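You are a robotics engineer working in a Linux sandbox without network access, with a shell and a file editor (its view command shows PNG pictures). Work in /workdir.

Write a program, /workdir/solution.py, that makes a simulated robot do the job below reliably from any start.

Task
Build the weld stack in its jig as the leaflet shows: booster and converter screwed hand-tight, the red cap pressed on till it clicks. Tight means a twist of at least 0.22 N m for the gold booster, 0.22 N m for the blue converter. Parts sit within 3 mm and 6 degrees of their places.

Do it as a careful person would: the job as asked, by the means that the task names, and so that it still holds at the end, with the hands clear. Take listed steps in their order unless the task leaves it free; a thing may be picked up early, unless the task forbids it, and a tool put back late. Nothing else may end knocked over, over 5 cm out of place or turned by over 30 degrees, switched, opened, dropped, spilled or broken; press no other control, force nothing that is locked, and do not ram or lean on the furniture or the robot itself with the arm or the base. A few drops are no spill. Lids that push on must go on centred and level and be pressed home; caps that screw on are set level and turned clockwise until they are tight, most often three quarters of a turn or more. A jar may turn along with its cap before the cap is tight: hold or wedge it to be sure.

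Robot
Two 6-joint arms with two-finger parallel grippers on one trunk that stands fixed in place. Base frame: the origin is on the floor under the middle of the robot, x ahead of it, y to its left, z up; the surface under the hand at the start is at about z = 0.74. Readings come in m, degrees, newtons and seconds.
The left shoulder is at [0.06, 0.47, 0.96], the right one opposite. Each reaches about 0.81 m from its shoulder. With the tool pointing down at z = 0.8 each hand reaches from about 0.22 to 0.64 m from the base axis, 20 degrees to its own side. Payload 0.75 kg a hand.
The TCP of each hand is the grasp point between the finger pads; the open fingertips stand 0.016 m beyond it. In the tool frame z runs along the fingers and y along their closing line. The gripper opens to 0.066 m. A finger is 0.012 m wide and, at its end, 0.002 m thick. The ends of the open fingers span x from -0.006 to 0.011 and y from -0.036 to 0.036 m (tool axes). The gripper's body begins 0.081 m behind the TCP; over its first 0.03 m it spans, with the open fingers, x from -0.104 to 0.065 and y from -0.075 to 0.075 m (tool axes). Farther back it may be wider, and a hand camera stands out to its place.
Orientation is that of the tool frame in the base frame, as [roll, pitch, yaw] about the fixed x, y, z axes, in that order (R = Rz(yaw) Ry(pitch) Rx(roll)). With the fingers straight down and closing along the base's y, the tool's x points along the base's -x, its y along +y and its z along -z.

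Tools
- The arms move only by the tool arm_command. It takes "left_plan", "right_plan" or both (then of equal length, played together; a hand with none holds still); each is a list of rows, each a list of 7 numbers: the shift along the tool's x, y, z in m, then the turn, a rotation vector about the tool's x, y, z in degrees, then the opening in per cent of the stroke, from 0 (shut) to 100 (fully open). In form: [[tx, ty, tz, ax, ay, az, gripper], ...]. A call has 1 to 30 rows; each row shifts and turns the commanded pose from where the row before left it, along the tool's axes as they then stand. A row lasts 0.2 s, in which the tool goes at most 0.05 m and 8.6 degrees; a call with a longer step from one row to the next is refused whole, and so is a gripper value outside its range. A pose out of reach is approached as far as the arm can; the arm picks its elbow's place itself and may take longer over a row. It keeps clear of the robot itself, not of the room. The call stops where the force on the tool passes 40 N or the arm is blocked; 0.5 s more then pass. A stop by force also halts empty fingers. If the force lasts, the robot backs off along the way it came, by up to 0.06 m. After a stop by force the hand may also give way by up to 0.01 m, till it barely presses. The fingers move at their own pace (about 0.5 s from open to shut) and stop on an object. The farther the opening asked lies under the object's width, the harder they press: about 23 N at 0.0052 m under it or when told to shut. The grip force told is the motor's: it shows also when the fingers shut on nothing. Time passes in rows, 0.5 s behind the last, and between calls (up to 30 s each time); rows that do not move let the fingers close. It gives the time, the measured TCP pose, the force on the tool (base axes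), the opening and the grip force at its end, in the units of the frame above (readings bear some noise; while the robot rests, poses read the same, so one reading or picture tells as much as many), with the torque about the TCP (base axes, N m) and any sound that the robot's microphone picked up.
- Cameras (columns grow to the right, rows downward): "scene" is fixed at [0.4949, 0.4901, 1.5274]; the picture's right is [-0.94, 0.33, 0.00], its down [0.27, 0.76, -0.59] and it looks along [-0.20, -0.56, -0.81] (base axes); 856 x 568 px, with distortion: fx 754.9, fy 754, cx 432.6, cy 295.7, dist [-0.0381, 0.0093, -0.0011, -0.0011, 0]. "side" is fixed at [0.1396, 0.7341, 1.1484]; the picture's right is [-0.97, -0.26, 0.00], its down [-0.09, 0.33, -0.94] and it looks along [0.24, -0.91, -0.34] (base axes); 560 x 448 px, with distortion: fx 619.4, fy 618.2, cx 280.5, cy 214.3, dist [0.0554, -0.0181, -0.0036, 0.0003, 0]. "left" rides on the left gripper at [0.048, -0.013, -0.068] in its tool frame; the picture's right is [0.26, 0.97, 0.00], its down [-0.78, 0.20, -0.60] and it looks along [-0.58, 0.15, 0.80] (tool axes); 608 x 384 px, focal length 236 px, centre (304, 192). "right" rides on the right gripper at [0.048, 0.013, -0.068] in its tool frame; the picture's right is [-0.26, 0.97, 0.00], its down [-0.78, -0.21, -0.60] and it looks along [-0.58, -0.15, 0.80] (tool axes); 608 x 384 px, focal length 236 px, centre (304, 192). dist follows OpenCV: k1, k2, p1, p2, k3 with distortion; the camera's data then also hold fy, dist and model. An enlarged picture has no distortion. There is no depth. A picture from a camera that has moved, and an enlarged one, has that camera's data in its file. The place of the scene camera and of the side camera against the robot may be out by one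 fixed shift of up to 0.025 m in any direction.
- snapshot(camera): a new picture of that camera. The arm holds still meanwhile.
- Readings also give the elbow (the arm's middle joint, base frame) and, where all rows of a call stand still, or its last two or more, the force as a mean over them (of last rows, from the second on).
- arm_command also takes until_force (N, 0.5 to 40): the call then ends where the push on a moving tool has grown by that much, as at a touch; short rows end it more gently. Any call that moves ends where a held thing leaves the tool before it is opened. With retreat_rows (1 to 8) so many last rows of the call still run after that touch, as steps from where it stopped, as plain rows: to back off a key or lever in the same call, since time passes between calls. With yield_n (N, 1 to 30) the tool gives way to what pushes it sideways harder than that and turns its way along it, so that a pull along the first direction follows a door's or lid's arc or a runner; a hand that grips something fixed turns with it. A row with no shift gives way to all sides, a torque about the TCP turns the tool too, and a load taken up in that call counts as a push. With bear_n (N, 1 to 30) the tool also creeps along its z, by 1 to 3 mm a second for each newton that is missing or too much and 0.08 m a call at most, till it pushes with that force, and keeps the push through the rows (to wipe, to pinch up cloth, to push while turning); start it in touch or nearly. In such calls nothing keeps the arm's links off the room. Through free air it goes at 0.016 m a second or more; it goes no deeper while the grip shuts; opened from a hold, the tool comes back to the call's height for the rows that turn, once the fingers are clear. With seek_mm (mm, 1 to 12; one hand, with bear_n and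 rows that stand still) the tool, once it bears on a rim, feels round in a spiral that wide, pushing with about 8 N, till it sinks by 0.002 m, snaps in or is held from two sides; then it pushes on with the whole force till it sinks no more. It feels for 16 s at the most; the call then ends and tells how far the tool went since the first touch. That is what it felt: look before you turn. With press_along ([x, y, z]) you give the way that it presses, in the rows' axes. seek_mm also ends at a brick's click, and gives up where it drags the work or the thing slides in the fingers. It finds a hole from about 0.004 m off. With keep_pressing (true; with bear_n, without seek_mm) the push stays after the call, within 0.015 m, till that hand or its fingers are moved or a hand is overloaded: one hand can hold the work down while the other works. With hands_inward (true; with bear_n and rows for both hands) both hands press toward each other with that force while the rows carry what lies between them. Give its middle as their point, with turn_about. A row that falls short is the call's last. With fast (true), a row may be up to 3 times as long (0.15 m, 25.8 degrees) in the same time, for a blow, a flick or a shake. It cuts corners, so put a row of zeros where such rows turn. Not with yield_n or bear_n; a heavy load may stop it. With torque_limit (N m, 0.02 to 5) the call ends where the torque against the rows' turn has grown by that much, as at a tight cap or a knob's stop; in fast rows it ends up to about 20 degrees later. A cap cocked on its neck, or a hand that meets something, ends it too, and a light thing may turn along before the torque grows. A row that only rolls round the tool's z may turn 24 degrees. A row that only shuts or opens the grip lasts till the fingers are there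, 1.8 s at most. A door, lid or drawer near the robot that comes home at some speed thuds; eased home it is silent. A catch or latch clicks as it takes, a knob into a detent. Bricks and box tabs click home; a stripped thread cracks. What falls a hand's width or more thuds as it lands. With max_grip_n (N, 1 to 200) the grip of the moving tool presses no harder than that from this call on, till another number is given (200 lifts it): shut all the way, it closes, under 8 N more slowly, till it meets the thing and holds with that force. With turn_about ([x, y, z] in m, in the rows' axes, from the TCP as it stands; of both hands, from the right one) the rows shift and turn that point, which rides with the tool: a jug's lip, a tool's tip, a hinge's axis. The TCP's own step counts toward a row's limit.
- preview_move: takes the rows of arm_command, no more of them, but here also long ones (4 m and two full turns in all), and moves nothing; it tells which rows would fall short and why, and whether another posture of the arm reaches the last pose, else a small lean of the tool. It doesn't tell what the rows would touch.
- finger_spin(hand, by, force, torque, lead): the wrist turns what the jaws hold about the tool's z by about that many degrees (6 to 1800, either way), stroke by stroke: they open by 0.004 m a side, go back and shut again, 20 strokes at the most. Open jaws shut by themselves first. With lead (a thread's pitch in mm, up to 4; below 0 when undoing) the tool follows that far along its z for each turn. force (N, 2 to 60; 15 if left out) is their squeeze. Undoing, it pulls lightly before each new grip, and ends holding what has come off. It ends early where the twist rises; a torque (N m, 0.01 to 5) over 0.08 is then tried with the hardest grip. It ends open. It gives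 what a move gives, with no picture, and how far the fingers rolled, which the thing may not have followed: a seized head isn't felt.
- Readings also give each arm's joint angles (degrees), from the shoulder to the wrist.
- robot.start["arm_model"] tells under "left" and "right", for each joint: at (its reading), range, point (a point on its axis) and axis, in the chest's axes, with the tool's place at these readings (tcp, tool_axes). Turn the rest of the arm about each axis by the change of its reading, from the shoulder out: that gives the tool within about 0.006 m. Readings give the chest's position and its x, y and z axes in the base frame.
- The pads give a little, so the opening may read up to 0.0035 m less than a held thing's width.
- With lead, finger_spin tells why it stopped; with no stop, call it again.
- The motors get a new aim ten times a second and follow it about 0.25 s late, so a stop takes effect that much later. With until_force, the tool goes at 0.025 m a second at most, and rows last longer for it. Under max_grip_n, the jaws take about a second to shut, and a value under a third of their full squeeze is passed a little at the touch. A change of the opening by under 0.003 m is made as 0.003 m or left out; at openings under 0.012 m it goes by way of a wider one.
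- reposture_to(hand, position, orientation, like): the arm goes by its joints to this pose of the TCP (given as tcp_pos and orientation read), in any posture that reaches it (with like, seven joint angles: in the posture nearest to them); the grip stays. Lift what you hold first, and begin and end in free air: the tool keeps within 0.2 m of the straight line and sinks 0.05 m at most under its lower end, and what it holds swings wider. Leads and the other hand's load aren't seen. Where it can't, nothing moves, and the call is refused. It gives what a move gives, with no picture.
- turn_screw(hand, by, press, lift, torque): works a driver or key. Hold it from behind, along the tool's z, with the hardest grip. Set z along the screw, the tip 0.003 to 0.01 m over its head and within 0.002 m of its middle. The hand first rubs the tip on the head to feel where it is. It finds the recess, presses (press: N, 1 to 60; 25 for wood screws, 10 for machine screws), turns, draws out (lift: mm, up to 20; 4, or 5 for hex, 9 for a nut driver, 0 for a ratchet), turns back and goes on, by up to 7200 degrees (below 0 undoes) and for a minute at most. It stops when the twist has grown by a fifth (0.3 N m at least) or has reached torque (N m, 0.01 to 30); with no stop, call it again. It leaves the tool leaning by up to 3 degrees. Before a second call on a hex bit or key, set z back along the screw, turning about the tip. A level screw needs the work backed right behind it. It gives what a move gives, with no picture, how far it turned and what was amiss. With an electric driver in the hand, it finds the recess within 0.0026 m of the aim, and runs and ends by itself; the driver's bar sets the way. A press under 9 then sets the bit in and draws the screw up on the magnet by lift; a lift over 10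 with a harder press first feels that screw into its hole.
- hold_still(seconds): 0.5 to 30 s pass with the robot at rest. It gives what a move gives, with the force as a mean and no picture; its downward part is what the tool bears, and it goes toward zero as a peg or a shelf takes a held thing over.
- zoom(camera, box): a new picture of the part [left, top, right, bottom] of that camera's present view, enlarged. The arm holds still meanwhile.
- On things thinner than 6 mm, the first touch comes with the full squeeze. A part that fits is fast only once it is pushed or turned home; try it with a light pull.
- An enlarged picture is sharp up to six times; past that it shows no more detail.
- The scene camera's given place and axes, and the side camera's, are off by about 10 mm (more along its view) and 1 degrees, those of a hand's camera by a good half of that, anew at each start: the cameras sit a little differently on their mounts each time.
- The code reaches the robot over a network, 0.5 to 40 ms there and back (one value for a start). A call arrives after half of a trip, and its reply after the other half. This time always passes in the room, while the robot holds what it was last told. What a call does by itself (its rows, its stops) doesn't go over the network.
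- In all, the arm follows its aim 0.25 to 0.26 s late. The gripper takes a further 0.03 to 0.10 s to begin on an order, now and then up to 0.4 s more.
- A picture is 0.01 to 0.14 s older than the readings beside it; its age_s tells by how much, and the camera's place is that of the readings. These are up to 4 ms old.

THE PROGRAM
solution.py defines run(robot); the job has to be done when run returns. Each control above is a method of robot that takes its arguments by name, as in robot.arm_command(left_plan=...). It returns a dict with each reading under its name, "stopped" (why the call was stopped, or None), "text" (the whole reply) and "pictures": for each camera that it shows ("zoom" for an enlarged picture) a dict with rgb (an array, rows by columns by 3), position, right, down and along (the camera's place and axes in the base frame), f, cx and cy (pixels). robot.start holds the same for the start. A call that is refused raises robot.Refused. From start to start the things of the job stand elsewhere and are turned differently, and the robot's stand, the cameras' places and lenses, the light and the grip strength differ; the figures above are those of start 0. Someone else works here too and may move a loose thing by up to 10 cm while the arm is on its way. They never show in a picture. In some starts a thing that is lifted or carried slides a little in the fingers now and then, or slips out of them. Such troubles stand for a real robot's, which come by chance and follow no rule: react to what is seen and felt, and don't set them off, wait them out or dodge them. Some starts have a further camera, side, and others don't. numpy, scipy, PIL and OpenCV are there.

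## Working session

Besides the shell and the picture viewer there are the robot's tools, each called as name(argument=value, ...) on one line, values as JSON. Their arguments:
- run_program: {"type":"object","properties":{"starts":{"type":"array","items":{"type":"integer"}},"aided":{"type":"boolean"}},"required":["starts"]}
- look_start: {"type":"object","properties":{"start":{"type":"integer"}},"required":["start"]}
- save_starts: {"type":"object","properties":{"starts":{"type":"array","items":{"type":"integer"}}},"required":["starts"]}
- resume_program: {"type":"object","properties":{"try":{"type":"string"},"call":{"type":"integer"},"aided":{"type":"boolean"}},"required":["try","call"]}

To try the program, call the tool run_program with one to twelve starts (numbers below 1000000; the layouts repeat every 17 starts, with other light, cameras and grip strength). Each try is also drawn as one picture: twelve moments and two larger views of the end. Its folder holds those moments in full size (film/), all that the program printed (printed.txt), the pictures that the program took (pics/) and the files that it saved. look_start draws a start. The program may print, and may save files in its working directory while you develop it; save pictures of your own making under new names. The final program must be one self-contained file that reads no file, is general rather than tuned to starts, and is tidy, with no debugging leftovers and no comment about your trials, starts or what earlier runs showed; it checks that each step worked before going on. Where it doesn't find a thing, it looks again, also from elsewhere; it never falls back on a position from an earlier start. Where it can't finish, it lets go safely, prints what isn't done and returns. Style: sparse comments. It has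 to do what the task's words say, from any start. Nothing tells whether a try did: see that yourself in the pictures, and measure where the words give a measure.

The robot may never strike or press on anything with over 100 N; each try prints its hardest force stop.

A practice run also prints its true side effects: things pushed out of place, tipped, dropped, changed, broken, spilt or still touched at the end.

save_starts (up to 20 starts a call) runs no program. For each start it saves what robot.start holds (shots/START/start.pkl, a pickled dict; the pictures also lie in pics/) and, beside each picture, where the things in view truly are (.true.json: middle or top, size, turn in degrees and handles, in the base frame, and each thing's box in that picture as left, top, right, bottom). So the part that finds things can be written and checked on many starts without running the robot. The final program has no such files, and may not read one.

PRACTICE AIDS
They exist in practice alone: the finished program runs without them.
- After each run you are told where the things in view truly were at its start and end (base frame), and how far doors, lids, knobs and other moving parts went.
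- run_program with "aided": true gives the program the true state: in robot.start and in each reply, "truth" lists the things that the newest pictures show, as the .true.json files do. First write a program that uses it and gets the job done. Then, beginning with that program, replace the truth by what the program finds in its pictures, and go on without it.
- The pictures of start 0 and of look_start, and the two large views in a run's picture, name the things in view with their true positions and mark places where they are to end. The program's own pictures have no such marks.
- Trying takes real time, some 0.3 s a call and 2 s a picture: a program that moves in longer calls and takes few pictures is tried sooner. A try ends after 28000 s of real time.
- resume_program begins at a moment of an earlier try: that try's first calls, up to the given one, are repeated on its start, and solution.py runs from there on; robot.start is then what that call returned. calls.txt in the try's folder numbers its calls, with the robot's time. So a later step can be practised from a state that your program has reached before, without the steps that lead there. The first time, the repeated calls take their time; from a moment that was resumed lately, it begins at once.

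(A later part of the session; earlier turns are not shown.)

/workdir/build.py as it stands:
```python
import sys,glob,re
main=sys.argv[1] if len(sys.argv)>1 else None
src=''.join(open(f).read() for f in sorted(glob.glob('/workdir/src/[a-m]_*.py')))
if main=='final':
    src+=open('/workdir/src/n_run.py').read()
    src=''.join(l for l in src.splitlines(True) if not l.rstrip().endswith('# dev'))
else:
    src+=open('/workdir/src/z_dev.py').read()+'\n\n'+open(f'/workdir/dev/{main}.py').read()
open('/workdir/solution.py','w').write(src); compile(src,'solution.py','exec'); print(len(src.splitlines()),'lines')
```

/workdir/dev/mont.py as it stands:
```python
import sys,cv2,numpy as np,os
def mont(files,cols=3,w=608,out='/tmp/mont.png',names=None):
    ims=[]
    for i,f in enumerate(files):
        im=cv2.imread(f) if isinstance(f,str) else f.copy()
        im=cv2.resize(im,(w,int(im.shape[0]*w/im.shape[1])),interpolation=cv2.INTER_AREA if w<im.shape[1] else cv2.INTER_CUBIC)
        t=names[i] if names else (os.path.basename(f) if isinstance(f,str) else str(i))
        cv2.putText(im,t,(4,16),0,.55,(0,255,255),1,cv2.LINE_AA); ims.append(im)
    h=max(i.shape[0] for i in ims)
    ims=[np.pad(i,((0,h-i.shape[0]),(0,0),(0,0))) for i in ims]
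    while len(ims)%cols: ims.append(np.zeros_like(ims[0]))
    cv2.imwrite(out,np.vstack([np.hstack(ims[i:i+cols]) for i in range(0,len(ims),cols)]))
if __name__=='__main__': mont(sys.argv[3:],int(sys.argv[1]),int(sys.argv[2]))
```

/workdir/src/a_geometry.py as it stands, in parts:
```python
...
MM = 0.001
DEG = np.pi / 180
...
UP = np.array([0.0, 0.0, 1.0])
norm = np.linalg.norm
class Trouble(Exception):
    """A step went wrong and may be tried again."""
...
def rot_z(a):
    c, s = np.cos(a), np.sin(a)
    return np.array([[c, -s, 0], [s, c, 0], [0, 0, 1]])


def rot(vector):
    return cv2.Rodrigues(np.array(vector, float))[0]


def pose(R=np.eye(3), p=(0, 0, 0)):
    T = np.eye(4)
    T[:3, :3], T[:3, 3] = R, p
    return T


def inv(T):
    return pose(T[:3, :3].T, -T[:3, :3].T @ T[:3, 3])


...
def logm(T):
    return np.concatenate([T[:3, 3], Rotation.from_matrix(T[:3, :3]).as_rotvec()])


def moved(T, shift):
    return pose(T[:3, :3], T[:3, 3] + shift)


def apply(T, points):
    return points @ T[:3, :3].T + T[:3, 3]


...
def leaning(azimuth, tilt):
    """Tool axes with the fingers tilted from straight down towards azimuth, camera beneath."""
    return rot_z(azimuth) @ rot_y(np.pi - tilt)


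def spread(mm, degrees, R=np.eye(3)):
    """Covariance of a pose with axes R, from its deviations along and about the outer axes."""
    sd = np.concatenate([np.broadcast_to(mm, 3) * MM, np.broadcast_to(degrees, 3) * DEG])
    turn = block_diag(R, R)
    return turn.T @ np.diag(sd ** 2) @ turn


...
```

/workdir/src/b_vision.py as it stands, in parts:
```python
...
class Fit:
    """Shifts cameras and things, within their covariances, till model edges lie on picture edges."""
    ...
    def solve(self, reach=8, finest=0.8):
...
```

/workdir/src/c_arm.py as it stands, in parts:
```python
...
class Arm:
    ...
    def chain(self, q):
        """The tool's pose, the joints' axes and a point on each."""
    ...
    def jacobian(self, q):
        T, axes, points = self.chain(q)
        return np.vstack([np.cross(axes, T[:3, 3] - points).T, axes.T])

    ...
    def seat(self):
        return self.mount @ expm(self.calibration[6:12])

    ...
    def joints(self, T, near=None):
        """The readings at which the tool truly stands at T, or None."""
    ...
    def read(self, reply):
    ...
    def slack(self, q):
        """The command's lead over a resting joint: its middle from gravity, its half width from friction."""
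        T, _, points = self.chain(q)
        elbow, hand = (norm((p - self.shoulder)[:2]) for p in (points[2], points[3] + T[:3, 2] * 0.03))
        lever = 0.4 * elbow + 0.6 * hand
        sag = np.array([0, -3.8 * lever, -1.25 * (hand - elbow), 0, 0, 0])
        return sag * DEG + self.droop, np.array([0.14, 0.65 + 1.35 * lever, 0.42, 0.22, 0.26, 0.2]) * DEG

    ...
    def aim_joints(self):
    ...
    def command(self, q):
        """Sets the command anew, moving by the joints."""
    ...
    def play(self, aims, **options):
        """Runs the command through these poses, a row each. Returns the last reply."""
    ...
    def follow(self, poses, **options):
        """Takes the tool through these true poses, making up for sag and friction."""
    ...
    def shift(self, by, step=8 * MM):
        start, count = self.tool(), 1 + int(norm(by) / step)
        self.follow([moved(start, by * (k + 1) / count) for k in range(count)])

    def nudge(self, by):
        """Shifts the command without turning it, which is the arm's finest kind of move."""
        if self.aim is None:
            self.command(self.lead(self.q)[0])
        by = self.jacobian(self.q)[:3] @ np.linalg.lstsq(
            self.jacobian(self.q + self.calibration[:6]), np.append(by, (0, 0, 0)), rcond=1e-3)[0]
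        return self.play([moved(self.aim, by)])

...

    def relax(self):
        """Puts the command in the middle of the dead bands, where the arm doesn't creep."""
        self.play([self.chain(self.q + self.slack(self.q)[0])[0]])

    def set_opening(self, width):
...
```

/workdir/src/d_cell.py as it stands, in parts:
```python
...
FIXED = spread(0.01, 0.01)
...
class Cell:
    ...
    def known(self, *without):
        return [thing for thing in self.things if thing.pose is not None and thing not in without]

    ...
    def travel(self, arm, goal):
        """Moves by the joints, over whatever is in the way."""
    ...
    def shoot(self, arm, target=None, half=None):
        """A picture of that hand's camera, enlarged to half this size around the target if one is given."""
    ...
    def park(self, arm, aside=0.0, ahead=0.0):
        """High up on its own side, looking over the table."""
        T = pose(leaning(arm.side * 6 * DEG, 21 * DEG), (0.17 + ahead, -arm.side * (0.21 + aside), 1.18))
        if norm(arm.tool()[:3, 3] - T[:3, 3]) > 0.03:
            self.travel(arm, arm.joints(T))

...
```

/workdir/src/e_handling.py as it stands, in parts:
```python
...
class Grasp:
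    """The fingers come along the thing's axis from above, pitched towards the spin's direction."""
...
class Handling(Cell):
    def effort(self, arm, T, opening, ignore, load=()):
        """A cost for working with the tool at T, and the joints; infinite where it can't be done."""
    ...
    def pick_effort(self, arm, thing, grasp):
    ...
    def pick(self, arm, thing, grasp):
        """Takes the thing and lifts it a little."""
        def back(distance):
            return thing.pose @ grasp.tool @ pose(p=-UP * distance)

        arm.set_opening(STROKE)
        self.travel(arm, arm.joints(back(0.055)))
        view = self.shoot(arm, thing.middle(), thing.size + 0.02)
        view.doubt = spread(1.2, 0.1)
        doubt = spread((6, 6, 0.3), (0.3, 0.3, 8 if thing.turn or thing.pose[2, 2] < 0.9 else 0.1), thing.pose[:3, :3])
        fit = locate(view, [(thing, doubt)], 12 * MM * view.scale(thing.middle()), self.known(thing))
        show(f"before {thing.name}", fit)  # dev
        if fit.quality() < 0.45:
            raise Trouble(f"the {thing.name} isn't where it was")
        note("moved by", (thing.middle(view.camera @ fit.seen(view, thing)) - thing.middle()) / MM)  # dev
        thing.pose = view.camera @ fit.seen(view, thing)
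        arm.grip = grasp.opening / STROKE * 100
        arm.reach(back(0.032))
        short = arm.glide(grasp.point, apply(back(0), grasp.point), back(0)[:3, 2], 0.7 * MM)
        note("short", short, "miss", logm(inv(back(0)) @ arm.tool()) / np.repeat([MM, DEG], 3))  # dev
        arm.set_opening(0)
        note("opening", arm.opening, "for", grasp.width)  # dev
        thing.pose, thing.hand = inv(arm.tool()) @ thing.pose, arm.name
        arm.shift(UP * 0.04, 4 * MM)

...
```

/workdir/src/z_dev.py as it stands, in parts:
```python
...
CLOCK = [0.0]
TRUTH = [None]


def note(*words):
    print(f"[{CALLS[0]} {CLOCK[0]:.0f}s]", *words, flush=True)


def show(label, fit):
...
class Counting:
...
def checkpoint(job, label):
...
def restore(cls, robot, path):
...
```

resume_program(try="015_start0", call=109)

```text
start 0: the program ran to its end; ended at 766 s after 803 calls; force stops 0; side effects: none; picture: runs/020_start0/film.png
truly, at the start (base frame, m): silver horn middle [0.361, 0.04, 0.778], turned 89.0 degrees; copper washer middle [0.545, 0.14, 0.756], turned -84.0 degrees; black mounting ring middle [0.323, 0.185, 0.747], turned 24.0 degrees; copper washer middle [0.551, 0.082, 0.756], turned -84.0 degrees; gold booster middle [0.548, -0.131, 0.761], turned -93.0 degrees; blue converter middle [0.45, -0.147, 0.761], turned 111.0 degrees; red dust cap middle [0.361, -0.085, 0.748], turned 89.0 degrees; washer holder middle [0.548, 0.111, 0.749], turned -84.0 degrees; leaflet middle [0.71, -0.041, 0.873], turned -87.0 degrees
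truly, at the end (base frame, m): silver horn middle [0.361, 0.04, 0.778], turned 89.0 degrees; copper washer middle [0.545, 0.14, 0.756], turned -84.0 degrees; black mounting ring middle [0.323, 0.185, 0.747], turned 24.0 degrees; copper washer middle [0.551, 0.082, 0.756], turned -84.0 degrees; gold booster middle [0.548, -0.131, 0.761], turned -93.0 degrees; blue converter middle [0.45, -0.147, 0.761], turned 111.0 degrees; red dust cap middle [0.361, -0.085, 0.748], turned 89.0 degrees; leaflet middle [0.71, -0.041, 0.873], turned -87.0 degrees; washer holder middle [0.548, 0.111, 0.749], turned -84.0 degrees
A steps [ 5  6  7  7  7  5  5 12  6  6 23 10  5  9] 
 along [ 0.3 -1.9  0.2 -2.2  0.4  0.2 -0.2  0.2  0.1 -1.7 -1.4 -1.3 -1.2  0.1] 
 aside [0.6 0.6 0.6 0.9 0.6 1.  0.6 0.6 1.5 0.7 0.5 0.7 1.2 0.8] 
 turn [0.4 0.6 0.5 0.4 0.2 0.4 0.3 1.1 0.4 0.4 1.5 0.6 0.8 0.5]
A5 steps [ 7  8 10 10  7  6  6 14  5  5  9  6  9  6] 
 along [-2.3 -1.7 -1.6  0.1  0.2  0.3  0.1 -0.2  0.1  0.2 -0.2 -0.3 -0.3 -0. ] 
 aside [0.8 1.4 1.1 0.9 1.1 0.4 0.6 0.4 0.3 0.5 0.5 1.4 0.6 0.4] 
 turn [0.4 0.3 0.6 0.3 0.3 0.3 0.3 0.5 0.6 0.2 0.3 0.6 0.5 0.4]
B steps [23 14  6 15  7 10  5  5 16  7  5 13 12  9] 
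 along [-0.3  0.4  0.3  0.2  0.2 -1.2 -0.7  0.2 -0.6 -0.7 -0.7  0.3 -0.5 -0. ] 
 aside [1.7 0.9 0.5 1.  1.  0.7 0.1 1.  1.2 0.5 0.2 0.9 1.6 1.5] 
 turn [0.4 0.3 0.2 0.4 0.2 0.5 0.1 0.4 0.3 0.2 0.2 0.2 0.7 0.4]
D steps [ 5  7  6  5  7  6 17  7  8  4  6  3 18  5] 
 along [-1.3  0.2 -0.8  0.2  0.2  0.4  0.1 -0.7 -0.8  0.1  0.4 -0.2  0.  -0.6] 
 aside [0.5 0.2 0.5 0.3 0.3 0.4 0.6 1.2 1.  0.2 0.5 0.7 1.2 0.7] 
 turn [0.2 0.2 0.4 0.3 0.3 0.2 0.1 0.2 0.2 0.2 0.4 0.6 0.2 0.3]
C steps [ 8  5  8  5  4  6  4  4  3  5 14  7  3  9] 
 along [-0.4 -0.8  0.3 -0.9 -0.3 -1.4  0.4 -2.3  0.2 -1.3  0.   0.3 -0.5  0.1] 
 aside [0.2 0.8 1.4 0.2 0.9 0.5 0.6 1.4 1.2 0.2 1.5 0.3 1.5 0.4] 
 turn [0.2 0.5 0.3 0.2 0.4 0.2 0.4 0.6 0.4 0.1 0.5 0.2 0.8 0.2]
```

```bash
cd /workdir && python3 - <<'E'
import re
s=open('src/c_arm.py').read()
a=s.index('    def nudge(self, by):'); b=s.index('    def relax(self):')
s=s[:a]+'''    def steer(self, T):
        """One small step towards T. A joint that has to turn back gets only part of its dead band at once."""
        q = self.joints(T, self.q)
        if q is None:
            raise Trouble(f"out of the {self.name} arm's reach")
        if self.aim is None:
            self.command(self.lead(self.q)[0])
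        sag, band = self.slack(self.q)
        way, lead = np.sign(q - self.q), self.aim_joints() - self.q - sag
        lead += np.minimum(abs(q - self.q) / (0.12 * DEG), 1) * way * np.maximum(0.6 * band - way * lead, 0)
        return self.play([self.chain(q + sag + lead)[0]])

    def reach(self, T):
        for _ in range(3):
            self.follow([T])
            miss = logm(inv(T) @ self.tool())
            if norm(miss[:3]) < 2 * MM and norm(miss[3:]) < 0.5 * DEG:
                break

    def glide(self, goal, point, way, tolerance=0.5 * MM, limit=5):
        """Takes the tool along way to the goal, keeping this point of it on the line.

        Returns how far short a force of more than limit stopped it.
        """
        def left():
            off = apply(goal, point) - apply(self.tool(), point)
            return off @ way, off - way * (off @ way)

        along, aside = left()
        self.follow([moved(goal, -way * (along - np.clip(along / 4, 0.5 * MM, 6 * MM)))])
        free = min(-self.force @ way, 2)
        for count in range(40):
            along, aside = left()
            note("  glide %.1f" % (along / MM), (aside / MM).round(1), self.force)  # dev
            if along < 0.4 * MM or -self.force @ way > free + limit:
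                break
            step = min(along, np.clip(along / 3, 1.2 * MM, 8 * MM))
            if norm(aside) > tolerance * (1 + count / 20) + 0.2 * max(along - 1.5 * MM, 0):
                step = 0.2 * MM * (along > 1.5 * MM)
            R = self.tool()[:3, :3] @ rot(0.3 * logm(inv(self.tool()) @ goal)[3:])
            self.steer(pose(R, apply(self.tool(), point) + way * step + 0.8 * aside - R @ point))
        return max(along, 0)

'''+s[b:]
open('src/c_arm.py','w').write(s)
s=open('src/e_handling.py').read()
s=s.replace("short = arm.glide(grasp.point, apply(back(0), grasp.point), back(0)[:3, 2], 0.7 * MM)","short = arm.glide(back(0), grasp.point, back(0)[:3, 2], 0.7 * MM)")
s+='''
    def sight_hold(self, arm, thing, base, junction):
        """Measures the held thing against the one that it is to go on."""
        view = self.shoot(arm, junction, thing.size + 0.025)
        doubts = {self.jig: FIXED, thing: spread((1.5, 1, 1.5), (1, 2, 1), thing.pose[:3, :3])}
        doubts.setdefault(base, spread((0.5, 0.5, 0.2), 0.3))
        fit = Fit([view], doubts, self.known(*doubts)).solve(12)
        show(f"hold {thing.name}", fit)  # dev
        note("in hand moved", logm(fit.pose(thing) @ inv(thing.pose)) / np.repeat([MM, DEG], 3), "cam", logm(fit.moves[view]) / np.repeat([MM, DEG], 3), "base", logm(fit.moves[base]) / np.repeat([MM, DEG], 3))  # dev
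        thing.pose, base.pose = fit.pose(thing), fit.pose(base)
'''
open('src/e_handling.py','w').write(s)
E
cat > dev/t4.py <<'E'
def run(robot):
    job=restore(Handling,Counting(robot),'/workdir/runs/015_start0/ck_109.pkl')
    for arm in job.arms: job.park(arm)
    thing=job.horn; seat=moved(job.jig.pose,UP*9.7*MM); c=[]
    for arm,spin,pitch,flip in itertools.product(job.arms,(0,90,180,270),(20,25,30,35),(0,180)):
        g=Grasp(thing,spin*DEG,pitch*DEG); goal=seat@pose(rot_z(flip*DEG))
        cost=job.pick_effort(arm,thing,g)+sum(job.effort(arm,moved(goal@g.tool,UP*h),g.opening,[thing])[0] for h in(0,.05))/2
        c.append((cost,arm,g,goal)); 
    c.sort(key=lambda c:c[0]); 
    for k in c[:6]: note(k[0],k[1].name,k[2].spin/DEG,k[2].pitch/DEG)
    _,arm,g,goal=c[0]
    job.pick(arm,thing,g)
    def tool(h,off=(0,0,0)): return moved(goal,UP*h+np.array(off)*MM)@inv(thing.pose)
    job.travel(arm,arm.joints(tool(.05))); arm.reach(tool(.032))
    checkpoint(job,'hover')
    for off in((0,0,0),(0,0,0),(1.5,0,0),(0,2,0),(-2,-2,0)):
        job.sight_hold(arm,thing,job.jig,goal[:3,3]+UP*.035)
        arm.glide(tool(.022,off),thing.pose[:3,3],-UP)
        note('at',(arm.tool()@thing.pose-goal)[:3,3]/MM)
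        r=arm.read(job.robot.arm_command(**{arm.name+'_plan':[[0]*7]*2},bear_n=10,seek_mm=4,press_along=(arm.reading[:3,:3].T@-UP).tolist())); arm.aim=None
        note(r['stopped'],'|',[l for l in r['text'].splitlines() if not l.startswith(('left_','right_','chest','time'))],arm.force)
        note('at',(arm.tool()@thing.pose-goal)[:3,3]/MM,logm(arm.tool()@thing.pose@inv(goal))[3:]/DEG)
        arm.glide(tool(.032),thing.pose[:3,3],UP,1*MM,15)
E
python3 build.py t4
```

```text
1324 lines
```

resume_program(try="015_start0", call=109)

```text
start 0: the program ran to its end; ended at 298 s after 126 calls; force stops 0; side effects: stack horn is still touched; picture: runs/021_start0/film.png
truly, at the start (base frame, m): silver horn middle [0.361, 0.04, 0.778], turned 89.0 degrees; copper washer middle [0.545, 0.14, 0.756], turned -84.0 degrees; black mounting ring middle [0.323, 0.185, 0.747], turned 24.0 degrees; copper washer middle [0.551, 0.082, 0.756], turned -84.0 degrees; gold booster middle [0.548, -0.131, 0.761], turned -93.0 degrees; blue converter middle [0.45, -0.147, 0.761], turned 111.0 degrees; red dust cap middle [0.361, -0.085, 0.748], turned 89.0 degrees; washer holder middle [0.548, 0.111, 0.749], turned -84.0 degrees; leaflet middle [0.71, -0.041, 0.873], turned -87.0 degrees
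truly, at the end (base frame, m): silver horn middle [0.465, -0.009, 0.825], turned 90.0 degrees; copper washer middle [0.545, 0.14, 0.756], turned -84.0 degrees; black mounting ring middle [0.323, 0.185, 0.747], turned 24.0 degrees; copper washer middle [0.551, 0.082, 0.756], turned -84.0 degrees; gold booster middle [0.548, -0.131, 0.761], turned -93.0 degrees; blue converter middle [0.45, -0.147, 0.761], turned 111.0 degrees; red dust cap middle [0.361, -0.085, 0.748], turned 89.0 degrees; washer holder middle [0.548, 0.111, 0.749], turned -84.0 degrees; leaflet middle [0.71, -0.041, 0.873], turned -87.0 degrees
0 [ 0.  -0.9  0. ] [-4.1 -1.7 -3.5]
[197 251s]   glide 23.5 [0.4 1.2 0. ] [ 0.3  4.  -6. ]
[198 252s]   glide 16.5 [0.  2.8 0. ] [-0.7 -0.1 -5.6]
[199 252s]   glide 11.6 [-0.1  1.2  0. ] [ 1.9  1.8 -5.2]
[200 253s]   glide 6.5 [-0.6  0.   0. ] [-0.7 -1.3 -5.2]
[201 254s]   glide 4.9 [-0.7 -0.   0. ] [ 1.8  1.4 -4.5]
[202 255s]   glide 4.8 [0.4 0.9 0. ] [ 5.5  5.1 -3.6]
[203 256s]   glide 1.7 [0.8 0.1 0. ] [ 5.1  4.1 -4. ]
[204 256s]   glide -2.7 [-0.3 -1.9  0. ] [ 5.7  6.3 -3.5]
[206 257s] hold horn | jig 0.74 horn 0.71
[206 257s] in hand moved [ 0.5666  0.1401 -0.7462 -0.1009 -3.3034  0.0618] cam [-0.0676  0.1882 -0.026  -0.004   0.0333 -0.0244] base [-0.0001 -0.     -0.0001 -0.0001 -0.     -0.0002]
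[207 258s]   glide 7.6 [-0.8  0.3  0. ] [-6.1 -6.5 -4.5]
[208 259s]   glide 6.4 [-1.6 -1.   0. ] [ 3.8  4.3 -3. ]
[209 260s]   glide -1.4 [1.8 2.  0. ] [ 5.1  5.5 -3.7]
[209 260s] at [-3.7788 -3.9768 20.636 ]
[210 280s] None | ["right joints allow a turn about the tool's z of: [220.0, -120.0]", 'the right tool went since the first touch: [0.0004, -0.0011, -0.0007]'] [-1.4  2.3  5.9]
[210 280s] at [ 1.3511  1.1104 -0.6687] [ 1.6091 -0.9405 -0.6219]
[212 281s]   glide 28.2 [-0.2 -0.7  0. ] [-4.  -2.8 -3.6]
[213 282s]   glide 26.1 [ 0.2 -0.   0. ] [ 5.6  6.7 -7. ]
[214 283s]   glide 20.2 [0.6 2.4 0. ] [ 1.8  2.2 -6.9]
[215 283s]   glide 14.1 [0.3 2.9 0. ] [-3.9 -5.1 -4.3]
[216 284s]   glide 5.1 [-1.2  0.6  0. ] [-6.5 -6.2 -3.9]
[217 285s]   glide 5.5 [-0.9 -0.4  0. ] [ 3.1  3.6 -4.5]
[218 286s]   glide 5.5 [-0.4  0.1  0. ] [ 1.9  1.9 -4. ]
[219 286s]   glide 10.1 [2.1 1.1 0. ] [ 7.9  6.6 -3.9]
[220 287s]   glide 8.3 [1.3 1.1 0. ] [-4.  -3.7 -3.2]
[221 288s]   glide 3.5 [-0.4  0.   0. ] [-6.5 -5.3 -3.8]
[222 289s]   glide 5.2 [-0.5  0.9  0. ] [ 6.4  6.  -3. ]
[223 289s]   glide 5.3 [-0.3  0.7  0. ] [-1.5 -2.5 -4.5]
[224 290s]   glide 5.0 [0.7 0.4 0. ] [ 6.5  6.1 -3. ]
[225 291s]   glide 4.8 [1.1 0.1 0. ] [ 3.2  3.7 -5.2]
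[226 292s]   glide 4.4 [0.3 0.2 0. ] [ 0.4 -0.4 -4.8]
[227 292s]   glide 4.1 [-0.  0.  0.] [ 1.2  0.8 -5.1]
[228 293s]   glide 1.4 [ 0.1 -1.4  0. ] [ 6.7  7.3 -3.2]
[229 294s]   glide 1.6 [-0.8 -0.3  0. ] [ 7.5  7.7 -3.6]
[230 295s]   glide 0.6 [-0.2  0.8  0. ] [ 7.6  7.4 -4.1]
[231 295s]   glide 1.4 [0.2 0.2 0. ] [ 2.7  2.7 -1.5]
[232 296s]   glide 1.9 [0.3 0.3 0. ] [ 0.6  2.4 -2.4]
[233 297s]   glide 2.0 [0.7 0.3 0. ] [ 1.7  1.3 -3.6]
[234 298s]   glide 1.0 [0.7 0.5 0. ] [-5.9 -5.9 -4.5]
[235 298s]   glide -4.1 [-1.1 -1.2  0. ] [-6.5 -6.4 -3.2]
```

```bash
cd /workdir && grep -v glide runs/021_start0/printed.txt | cut -c1-260; grep glide runs/021_start0/printed.txt | sed -n 8,30p; python3 dev/mont.py 3 520 runs/021_start0/dbg/*hold*.png
```

```text
[110 121s] 0.7254746267481971 right 0.0 29.999999999999996
[110 121s] 0.7826757884393443 right 0.0 25.0
[110 121s] 0.8209412594123895 left 180.0 25.0
[110 121s] 0.8241042181879804 right 0.0 35.0
[110 121s] 0.8481601458212147 left 180.0 29.999999999999996
[110 121s] 1.0619752316816737 left 180.0 35.0
[114 126s] before horn | horn 0.71
[114 126s] moved by [ 0.1556  0.3409 -0.5873]
[124 134s] short 0 miss [-1.0362 -0.2537  0.4097  0.1568 -0.2039 -0.1983]
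[126 136s] opening 0.0418 for 0.042
[132 143s] CHECKPOINT hover 132
[134 144s] hold horn | jig 0.67 horn 0.67
[134 144s] in hand moved [-0.2682 -1.1617 -0.0986 -0.5501  0.1046  0.5291] cam [-0.0333  0.0979 -0.0018 -0.0134  0.027  -0.0191] base [-0.      0.     -0.     -0.0001  0.     -0.0001]
[140 149s] at [ 0.1589 -0.0349 22.391 ]
[141 167s] None | ["right joints allow a turn about the tool's z of: [240.0, -100.0]", 'the right tool went since the first touch: [-0.0021, -0.0005, -0.0007]'] [-3.  -0.5  7.1]
[141 167s] at [ 0.1742  2.1708 -0.3398] [ 1.4007 -1.0872 -0.5066]
[152 175s] hold horn | jig 0.70 horn 0.65
[152 175s] in hand moved [ 1.1718  0.2752 -1.34    0.673  -3.2395 -0.3791] cam [-0.0449 -0.0441 -0.2581  0.0288  0.0191  0.0145] base [-0.      0.0001 -0.0001 -0.0001  0.     -0.0001]
[156 178s] at [-0.7584 -1.3812 21.8285]
[157 197s] None | ["right joints allow a turn about the tool's z of: [240.0, -110.0]", 'the right tool went since the first touch: [-0.0029, -0.0021, -0.0002]'] [4.  8.6 1.1]
[157 197s] at [-0.0352  0.649   0.3346] [ 1.9483 -2.1411  0.3097]
[171 207s] hold horn | jig 0.70 horn 0.70
[171 207s] in hand moved [ 1.1633  0.0426 -0.9909  0.2197 -4.7051 -0.0574] cam [-0.0746 -0.0715 -0.4319  0.0317  0.0057  0.0127] base [-0.0001  0.     -0.0001 -0.0001  0.0001 -0.    ]
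[175 210s] at [ 0.5336 -0.7217 18.4179]
[176 229s] stopped in row 2 (right hand): it sank and bears again, or is held from two sides; the commanded pose is now the measured one | ["right joints allow a turn about the tool's z of: [230.0, -110.0]", 'the right tool went since the first touch: [-0.0028
[176 229s] at [ 0.6204  3.3329 -3.8781] [ 1.536  -1.5283 -0.2652]
[189 238s] hold horn | jig 0.71 horn 0.68
[189 238s] in hand moved [ 0.5708 -0.2046 -4.2535  0.2409 -5.408   0.0802] cam [-0.1085  0.035   0.25   -0.0121  0.0007 -0.0057] base [-0.0002  0.0001 -0.0002 -0.0001 -0.     -0.    ]
[193 242s] at [ 0.2107  1.2331 21.3822]
[194 249s] stopped in row 2 (right hand): it sank and bears again, or is held from two sides; the commanded pose is now the measured one | ["right joints allow a turn about the tool's z of: [220.0, -120.0]", 'the right tool went since the first touch: [-0.0029
[194 249s] at [ 0.9542  2.4517 -0.1512] [ 1.9441 -2.3614 -0.3729]
[206 257s] hold horn | jig 0.74 horn 0.71
[206 257s] in hand moved [ 0.5666  0.1401 -0.7462 -0.1009 -3.3034  0.0618] cam [-0.0676  0.1882 -0.026  -0.004   0.0333 -0.0244] base [-0.0001 -0.     -0.0001 -0.0001 -0.     -0.0002]
[209 260s] at [-3.7788 -3.9768 20.636 ]
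[210 280s] None | ["right joints allow a turn about the tool's z of: [220.0, -120.0]", 'the right tool went since the first touch: [0.0004, -0.0011, -0.0007]'] [-1.4  2.3  5.9]
[210 280s] at [ 1.3511  1.1104 -0.6687] [ 1.6091 -0.9405 -0.6219]
[123 133s]   glide 1.4 [-0.1  0.2  0.1] [-3.1 -3.3  0.9]
[124 134s]   glide -0.4 [-0.3 -0.9 -0.5] [-2.7 -3.7  0.7]
[135 145s]   glide 4.4 [0.  0.1 0. ] [ 5.6  4.9 -4.8]
[136 146s]   glide 0.5 [1.8 0.6 0. ] [ 4.2  2.6 -3. ]
[137 146s]   glide 0.8 [0.7 0.1 0. ] [-3.5 -4.1 -2.6]
[138 147s]   glide 1.1 [0.5 0.1 0. ] [-5.7 -4.2 -3. ]
[139 148s]   glide 0.4 [ 0.3 -0.   0. ] [-3.3 -2.3 -2.2]
[140 149s]   glide 0.4 [-0.2  0.   0. ] [-2.4 -2.5 -2.7]
[143 169s]   glide 29.2 [0.6 0.5 0. ] [-2.3 -0.7 -3.6]
[144 170s]   glide 26.0 [1.1 1.3 0. ] [ 0.8  3.3 -7. ]
[145 170s]   glide 20.5 [1.3 2.  0. ] [-1.   0.3 -6.4]
[146 171s]   glide 15.2 [0.3 1.8 0. ] [-1.3 -0.6 -5.8]
[147 172s]   glide 10.5 [-0.1  1.5  0. ] [-1.3  0.2 -6.1]
[148 173s]   glide 7.8 [-0.5  0.9  0. ] [ 1.   0.1 -5.4]
[149 173s]   glide 2.3 [-0.7 -1.2  0. ] [ 4.4  4.  -5.3]
[150 174s]   glide -0.2 [ 0.1 -1.   0. ] [ 5.2  4.3 -5. ]
[153 176s]   glide 4.6 [1.5 1.8 0. ] [-5.6 -4.9 -3.4]
[154 177s]   glide 4.3 [0.  0.7 0. ] [-5.1 -4.4 -3.1]
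[155 178s]   glide 0.8 [0.3 1.2 0. ] [ 1.8  1.5 -2.1]
[156 178s]   glide -0.2 [0.8 1.4 0. ] [-1.8 -2.8 -3.2]
[159 198s]   glide 27.9 [0.6 0.2 0. ] [-4.8 -1.2 -3.1]
[160 199s]   glide 27.8 [0.9 0.8 0. ] [ 3.5  4.9 -6.1]
[161 200s]   glide 22.1 [0.8 3.9 0. ] [ 1.   2.  -6.3]
```

View /tmp/mont.png

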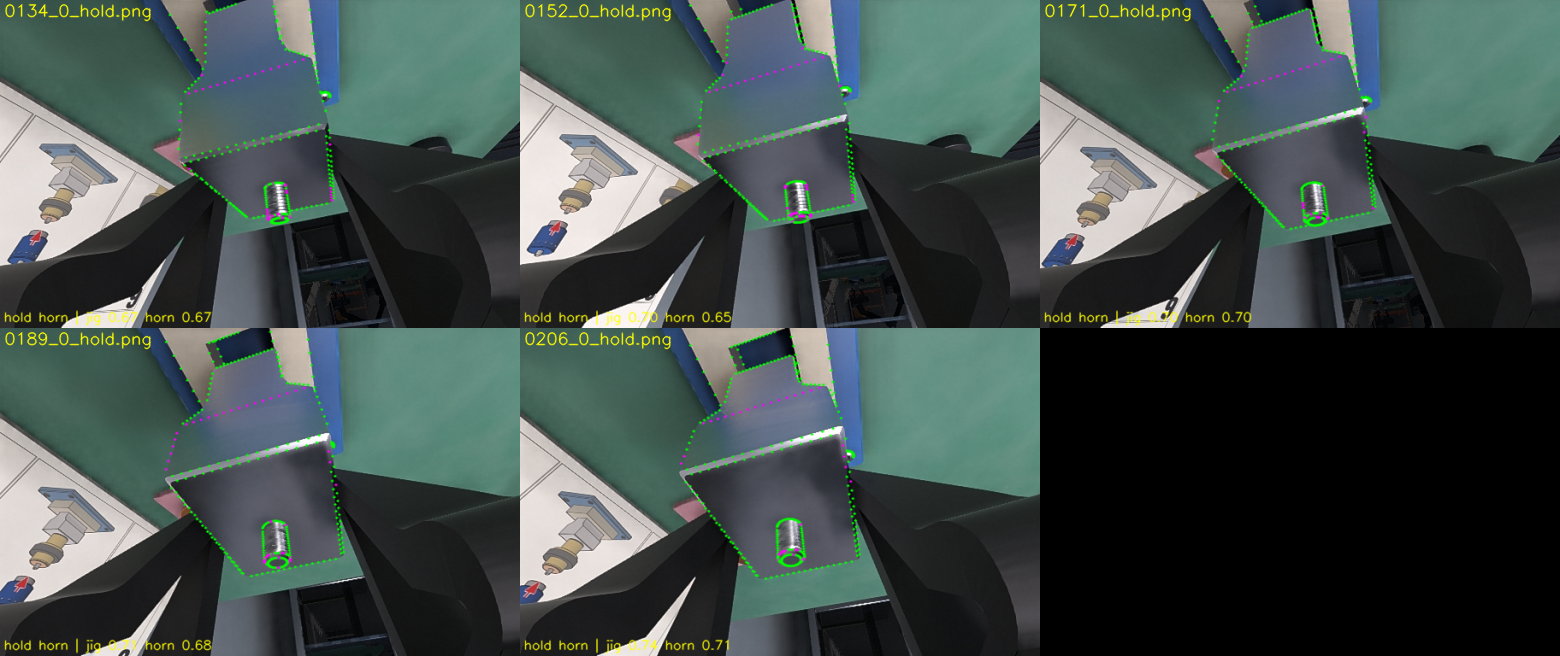

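```bash
cd /workdir && cat > dev/t3.py <<'E'
def run(robot):
    job=restore(Handling,Counting(robot),'/workdir/runs/015_start0/ck_109.pkl')
    job.park(job.arms[1]); arm=job.arms[0]
    T=pose(leaning(.85,25*DEG),(.465,-.012,.93)); job.travel(arm,arm.joints(T))
    for d in(np.array([0,0,-1.]),np.array([-.66,-.75,0])):
      for name,wig,still in(('plain',0,0),('still',0,6),('wig1.5',1.5,0),('wig4',4,0)):
        job.travel(arm,arm.joints(T)); arm.shift(d*.015); Q=[];P=[]
        for i in range(30):
            A=moved(arm.aim,d*.5*MM)
            arm.play(([A@pose(rot_z(wig*DEG))] if wig else [])+[A]*(1+still)); Q.append(arm.q/DEG); P.append(arm.tool()[:3,3]/MM)
        print(name,'sd step',np.diff(P,axis=0)[4:].std(0).round(2),np.diff(Q,axis=0)[4:].std(0).round(2),'\n  ',(np.diff(P,axis=0)@d).round(1))
E
python3 build.py t3
```

```text
1312 lines
```

resume_program(try="015_start0", call=109)

```text
start 0: the program ran to its end; ended at 416 s after 258 calls; force stops 0; side effects: none; picture: runs/022_start0/film.png
truly, at the start (base frame, m): silver horn middle [0.361, 0.04, 0.778], turned 89.0 degrees; copper washer middle [0.545, 0.14, 0.756], turned -84.0 degrees; black mounting ring middle [0.323, 0.185, 0.747], turned 24.0 degrees; copper washer middle [0.551, 0.082, 0.756], turned -84.0 degrees; gold booster middle [0.548, -0.131, 0.761], turned -93.0 degrees; blue converter middle [0.45, -0.147, 0.761], turned 111.0 degrees; red dust cap middle [0.361, -0.085, 0.748], turned 89.0 degrees; washer holder middle [0.548, 0.111, 0.749], turned -84.0 degrees; leaflet middle [0.71, -0.041, 0.873], turned -87.0 degrees
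truly, at the end (base frame, m): silver horn middle [0.361, 0.04, 0.778], turned 89.0 degrees; copper washer middle [0.545, 0.14, 0.756], turned -84.0 degrees; black mounting ring middle [0.323, 0.185, 0.747], turned 24.0 degrees; copper washer middle [0.551, 0.082, 0.756], turned -84.0 degrees; gold booster middle [0.548, -0.131, 0.761], turned -93.0 degrees; blue converter middle [0.45, -0.147, 0.761], turned 111.0 degrees; red dust cap middle [0.361, -0.085, 0.748], turned 89.0 degrees; washer holder middle [0.548, 0.111, 0.749], turned -84.0 degrees; leaflet middle [0.71, -0.041, 0.873], turned -87.0 degrees
plain sd step [0.18 0.18 0.63] [0.01 0.05 0.1  0.   0.1  0.  ] 
   [ 0.7  0.4  0.6  0.5  0.3  1.4  0.3  1.2  0.2  0.3  0.8  1.   0.2  0.3  0.9  0.1  0.9  0.3  0.1  0.2  2.5  0.4  0.3  0.2  2.1  0.1  0.2 -0.1  0.4]
still sd step [0.19 0.14 0.14] [0.01 0.02 0.05 0.01 0.07 0.01] 
   [2.  2.2 0.5 0.4 0.6 0.4 0.7 0.3 0.4 0.4 0.5 0.5 0.6 0.3 0.5 0.3 0.2 0.4 0.5 0.4 0.2 0.3 0.4 0.7 0.4 0.7 0.5 0.5 0.4]
wig1.5 sd step [0.36 0.34 0.61] [0.02 0.05 0.06 0.11 0.14 0.31] 
   [ 2.6  0.2  0.5  1.1  0.9  1.3 -0.3  0.7  0.2  0.1  0.6  0.1 -0.1  1.7  0.3  1.1  0.5  0.2  0.2  0.2  0.2  0.3  0.5 -0.   2.3  0.   0.2  1.4  0.2]
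wig4 sd step [0.5  0.45 0.61] [0.02 0.07 0.11 0.15 0.19 0.26] 
   [ 0.8  0.8  1.3  0.4  0.8  0.5  1.   0.2  1.6  0.2  0.8 -0.4  1.2  0.6  0.3  0.3  0.6  1.5  0.5  0.7  0.2 -0.1  0.3  0.   1.3  2.  -0.1  0.1 -0.3]
plain sd step [0.37 0.41 0.62] [0.01 0.09 0.16 0.01 0.06 0.01] 
   [ 0.   1.2  0.1  1.1 -0.1  1.   0.1  0.1  0.   0.1  1.4  0.2 -0.   1.1  0.1  0.1  0.4  0.2  1.2  0.5  0.2  1.8 -0.1  0.1  1.5  0.2  0.1  0.7  0.1]
still sd step [0.31 0.36 0.37] [0.02 0.09 0.16 0.02 0.08 0.03] 
   [ 0.3  1.1  0.2  0.2  1.1  0.4  0.3  1.3  0.2  0.7  0.2  0.2  0.3  0.3  0.2  1.8  0.4  0.6  1.6 -0.   0.3  0.6  0.1  0.2  0.2  0.7  0.4  0.7  0.2]
wig1.5 sd step [0.38 0.57 0.53] [0.03 0.09 0.19 0.18 0.13 0.29] 
   [ 0.3  1.2  0.5  0.3  1.   0.5  0.7  0.3  0.1  1.9  0.2  0.2  0.2  1.9  0.3  0.5 -0.   0.2  0.9  0.7  0.6  0.2  0.4  0.   0.8  0.6  0.7  1.3  0.1]
wig4 sd step [0.45 0.34 0.62] [0.01 0.07 0.14 0.17 0.17 0.29] 
   [ 0.4  2.   0.2  1.1  0.4 -0.2  1.1  0.2  0.5  1.1  0.6  0.1  0.   0.4  0.6  0.5  0.7  0.1  1.1 -0.2  0.7  0.4  0.7  0.5  0.5  0.3  0.7  0.3  0.2]
```

```bash
cd /workdir && cat > dev/t3.py <<'E'
def edges(arm,label):
    q0=arm.q.copy(); E={1:[],-1:[]}; F={1:[],-1:[]}; arm.droop[:]=0
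    for s in(-1,1,-1,1,-1,1):
        sag,band=arm.slack(q0); c=q0+sag+s*(band+np.array([.6,1.6,1.2,.6,.8,.6])*DEG)-np.array([0,2.5,0,0,0,0])*DEG
        a=arm.aim_joints(); arm.play([arm.chain(a+(c-a)*k/6)[0] for k in range(1,7)]); E[s].append((arm.aim_joints()-arm.q)/DEG); F[s].append(arm.force)
    hi,lo=np.mean(E[1],0),np.mean(E[-1][1:],0)
    print(label,'mid',((hi+lo)/2).round(2),'half',((hi-lo)/2).round(2),'F',np.mean(F[1],0).round(1),np.mean(F[-1],0).round(1),'Jz',arm.jacobian(arm.q)[2].round(2),'\n    model',(np.array(arm.slack(arm.q))/DEG).round(2).tolist())
def best_pick(job,thing,pitches,spins,arms=None):
    c=[(job.pick_effort(arm,thing,g),arm,g) for arm in (arms or job.arms) for p in pitches for s in spins for g in [Grasp(thing,s*DEG,p*DEG)]]
    c.sort(key=lambda c:c[0]); return c[0][1:]
def run(robot):
    job=restore(Handling,Counting(robot),'/workdir/runs/015_start0/ck_109.pkl')
    for arm in job.arms: job.park(arm)
    arm=job.arms[0]; Ts=[pose(leaning(.85,25*DEG),(.465,-.012,.9)),pose(leaning(.3,10*DEG),(.4,-.25,.9))]
    def both(label):
        for T in Ts: job.travel(arm,arm.joints(T)); edges(arm,label)
    both('empty')
    for thing,pitches,spins in((job.horn,[30],[0,180]),(job.converter,[80,90,100,-80,-90,-100],range(0,360,10)),(job.booster,[70,80,90,100,110,-80,-90,-100,-110],range(0,360,10))):
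        arm,g=best_pick(job,thing,pitches,spins,[arm])
        job.pick(arm,thing,g); T=arm.tool(); both(thing.name); job.travel(arm,arm.joints(T))
        arm.glide(moved(T,-UP*.06),g.point,-UP,2*MM)
        arm.relax(); arm.set_opening(g.opening); thing.pose=arm.tool()@thing.pose; thing.hand=None
        arm.shift(-arm.tool()[:3,2]*.06); job.park(arm)
E
python3 build.py t3; sed -i 's/^def note(\*words):/def note(*words):\n    if str(words[0]).startswith("  ") and not VERBOSE[0]:\n        print(f"[{CALLS[0]} {CLOCK[0]:.0f}s]", *words, file=open("detail.txt", "a"))\n        return/; s/^TRUTH = \[None\]/TRUTH = [None]\nVERBOSE = [False]/' src/z_dev.py; python3 build.py t3
```

```text
1324 lines
1328 lines
```

resume_program(try="015_start0", call=109)

```text
start 0: the program crashed; ended at 282 s after 131 calls; force stops 0; side effects: stack booster is still touched; picture: runs/023_start0/film.png
truly, at the start (base frame, m): silver horn middle [0.361, 0.04, 0.778], turned 89.0 degrees; copper washer middle [0.545, 0.14, 0.756], turned -84.0 degrees; black mounting ring middle [0.323, 0.185, 0.747], turned 24.0 degrees; copper washer middle [0.551, 0.082, 0.756], turned -84.0 degrees; gold booster middle [0.548, -0.131, 0.761], turned -93.0 degrees; blue converter middle [0.45, -0.147, 0.761], turned 111.0 degrees; red dust cap middle [0.361, -0.085, 0.748], turned 89.0 degrees; washer holder middle [0.548, 0.111, 0.749], turned -84.0 degrees; leaflet middle [0.71, -0.041, 0.873], turned -87.0 degrees
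truly, at the end (base frame, m): silver horn middle [0.36, 0.04, 0.779], turned 90.0 degrees; copper washer middle [0.545, 0.14, 0.756], turned -84.0 degrees; black mounting ring middle [0.323, 0.185, 0.747], turned 24.0 degrees; copper washer middle [0.551, 0.082, 0.756], turned -84.0 degrees; gold booster middle [0.547, -0.131, 0.798], turned -92.0 degrees; blue converter middle [0.451, -0.148, 0.761], turned 21.0 degrees; red dust cap middle [0.361, -0.085, 0.748], turned 89.0 degrees; leaflet middle [0.71, -0.041, 0.873], turned -87.0 degrees; washer holder middle [0.548, 0.111, 0.749], turned -84.0 degrees
-4.2] Jz [ 0.   -0.59 -0.36  0.   -0.07 -0.  ] 
    model [[0.0, -1.58, -0.37, 0.0, 0.0, 0.0], [0.14, 1.21, 0.42, 0.22, 0.26, 0.2]]
converter mid [ 0.03 -1.46 -0.39 -0.08 -0.13  0.  ] half [0.08 1.12 0.52 0.2  0.17 0.09] F [ 0.6 -0.2 -2.4] [-0.2  0.  -4.6] Jz [ 0.   -0.39 -0.28 -0.01 -0.02  0.  ] 
    model [[0.0, -1.02, -0.33, 0.0, 0.0, 0.0], [0.14, 1.01, 0.42, 0.22, 0.26, 0.2]]
[214 260s] before booster | booster 0.71
[214 260s] moved by [ 0.7722 -0.5097  0.2057]
[236 277s] short 0.0003862312124165435 miss [ 0.4188  0.2719 -0.3793 -0.1996  0.1118  0.0629]
[238 279s] opening 0.0332 for 0.034
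Traceback (most recent call last):
  File "solution.py", line 662, in command
    reply = self.read(self.robot.reposture_to(
                      ~~~~~~~~~~~~~~~~~~~~~~~^
  File "solution.py", line 1271, in call
    reply = getattr(self.inner, name)(**options)
Refused: it found no way there; nothing moved

During handling of the above exception, another exception occurred:

Traceback (most recent call last):
  File "solution.py", line 1325, in run
    job.pick(arm,thing,g); T=arm.tool(); both(thing.name); job.travel(arm,arm.joints(T))
                                         ~~~~^^^^^^^^^^^^
  File "solution.py", line 1321, in both
    for T in Ts: job.travel(arm,arm.joints(T)); edges(arm,label)
                 ~~~~~~~~~~^^^^^^^^^^^^^^^^^^^
  File "solution.py", line 874, in travel
    arm.jump(q)
    ~~~~~~~~^^^
  File "solution.py", line 673, in jump
    self.command(command)
    ~~~~~~~~~~~~^^^^^^^^^
  File "solution.py", line 666, in command
    raise Trouble(f"the {self.name} arm can't move there: {refusal}")
<run_path>.Trouble: the right arm can't move there: it found no way there; nothing moved
```

```bash
cd /workdir && grep -A1 " mid " runs/023_start0/printed.txt | cut -c1-220; tail -3 runs/023_start0/detail.txt
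```

```text
empty mid [ 0.01 -1.57 -0.39  0.05 -0.22  0.05] half [0.12 1.13 0.48 0.01 0.06 0.24] F [ 0.  -0.4  1.2] [ 0.1  0.4 -1. ] Jz [ 0.   -0.6  -0.36  0.   -0.07  0.  ] 
    model [[0.0, -1.58, -0.38, 0.0, 0.0, 0.0], [0.14, 1.21, 0.42, 0.22, 0.26, 0.2]]
empty mid [-0.02 -0.84 -0.44 -0.08 -0.04  0.05] half [ 0.05  0.99  0.42  0.12  0.2  -0.1 ] F [1.1 0.3 1.1] [ 0.6 -0.2 -1.2] Jz [ 0.   -0.39 -0.28 -0.01 -0.02 -0.  ] 
    model [[0.0, -1.01, -0.33, 0.0, 0.0, 0.0], [0.14, 1.01, 0.42, 0.22, 0.26, 0.2]]
--
horn mid [ 0.01 -2.1  -0.63  0.01 -0.24 -0.04] half [0.08 1.36 0.42 0.14 0.33 0.17] F [ 0.3 -0.5 -2.5] [-0.4  0.5 -5. ] Jz [ 0.   -0.6  -0.36  0.   -0.07  0.  ] 
    model [[0.0, -1.58, -0.38, 0.0, 0.0, 0.0], [0.14, 1.21, 0.42, 0.22, 0.26, 0.2]]
horn mid [ 0.01 -1.41 -0.41  0.05 -0.18  0.07] half [0.25 1.02 0.5  0.02 0.37 0.2 ] F [ 0.2  0.6 -2.7] [-0.   0.2 -4.4] Jz [ 0.   -0.39 -0.28 -0.01 -0.02  0.  ] 
    model [[0.0, -1.03, -0.33, 0.0, 0.0, 0.0], [0.14, 1.01, 0.42, 0.22, 0.26, 0.2]]
--
converter mid [-0.04 -1.96 -0.81 -0.05 -0.13 -0.01] half [0.09 1.48 0.11 0.14 0.51 0.09] F [ 0.2  1.  -1.6] [-0.   0.5 -4.2] Jz [ 0.   -0.59 -0.36  0.   -0.07 -0.  ] 
    model [[0.0, -1.58, -0.37, 0.0, 0.0, 0.0], [0.14, 1.21, 0.42, 0.22, 0.26, 0.2]]
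converter mid [ 0.03 -1.46 -0.39 -0.08 -0.13  0.  ] half [0.08 1.12 0.52 0.2  0.17 0.09] F [ 0.6 -0.2 -2.4] [-0.2  0.  -4.6] Jz [ 0.   -0.39 -0.28 -0.01 -0.02  0.  ] 
    model [[0.0, -1.02, -0.33, 0.0, 0.0, 0.0], [0.14, 1.01, 0.42, 0.22, 0.26, 0.2]]
[234 275s]   glide 0.8 [0.1 0.  0. ] [-4.9 -2.5  1.1]
[235 276s]   glide 0.7 [-0.2 -0.4 -0.3] [-2.8 -0.6  0.8]
[236 277s]   glide 0.4 [-0.3 -0.4 -0.2] [-2.8 -0.9  1.3]
```

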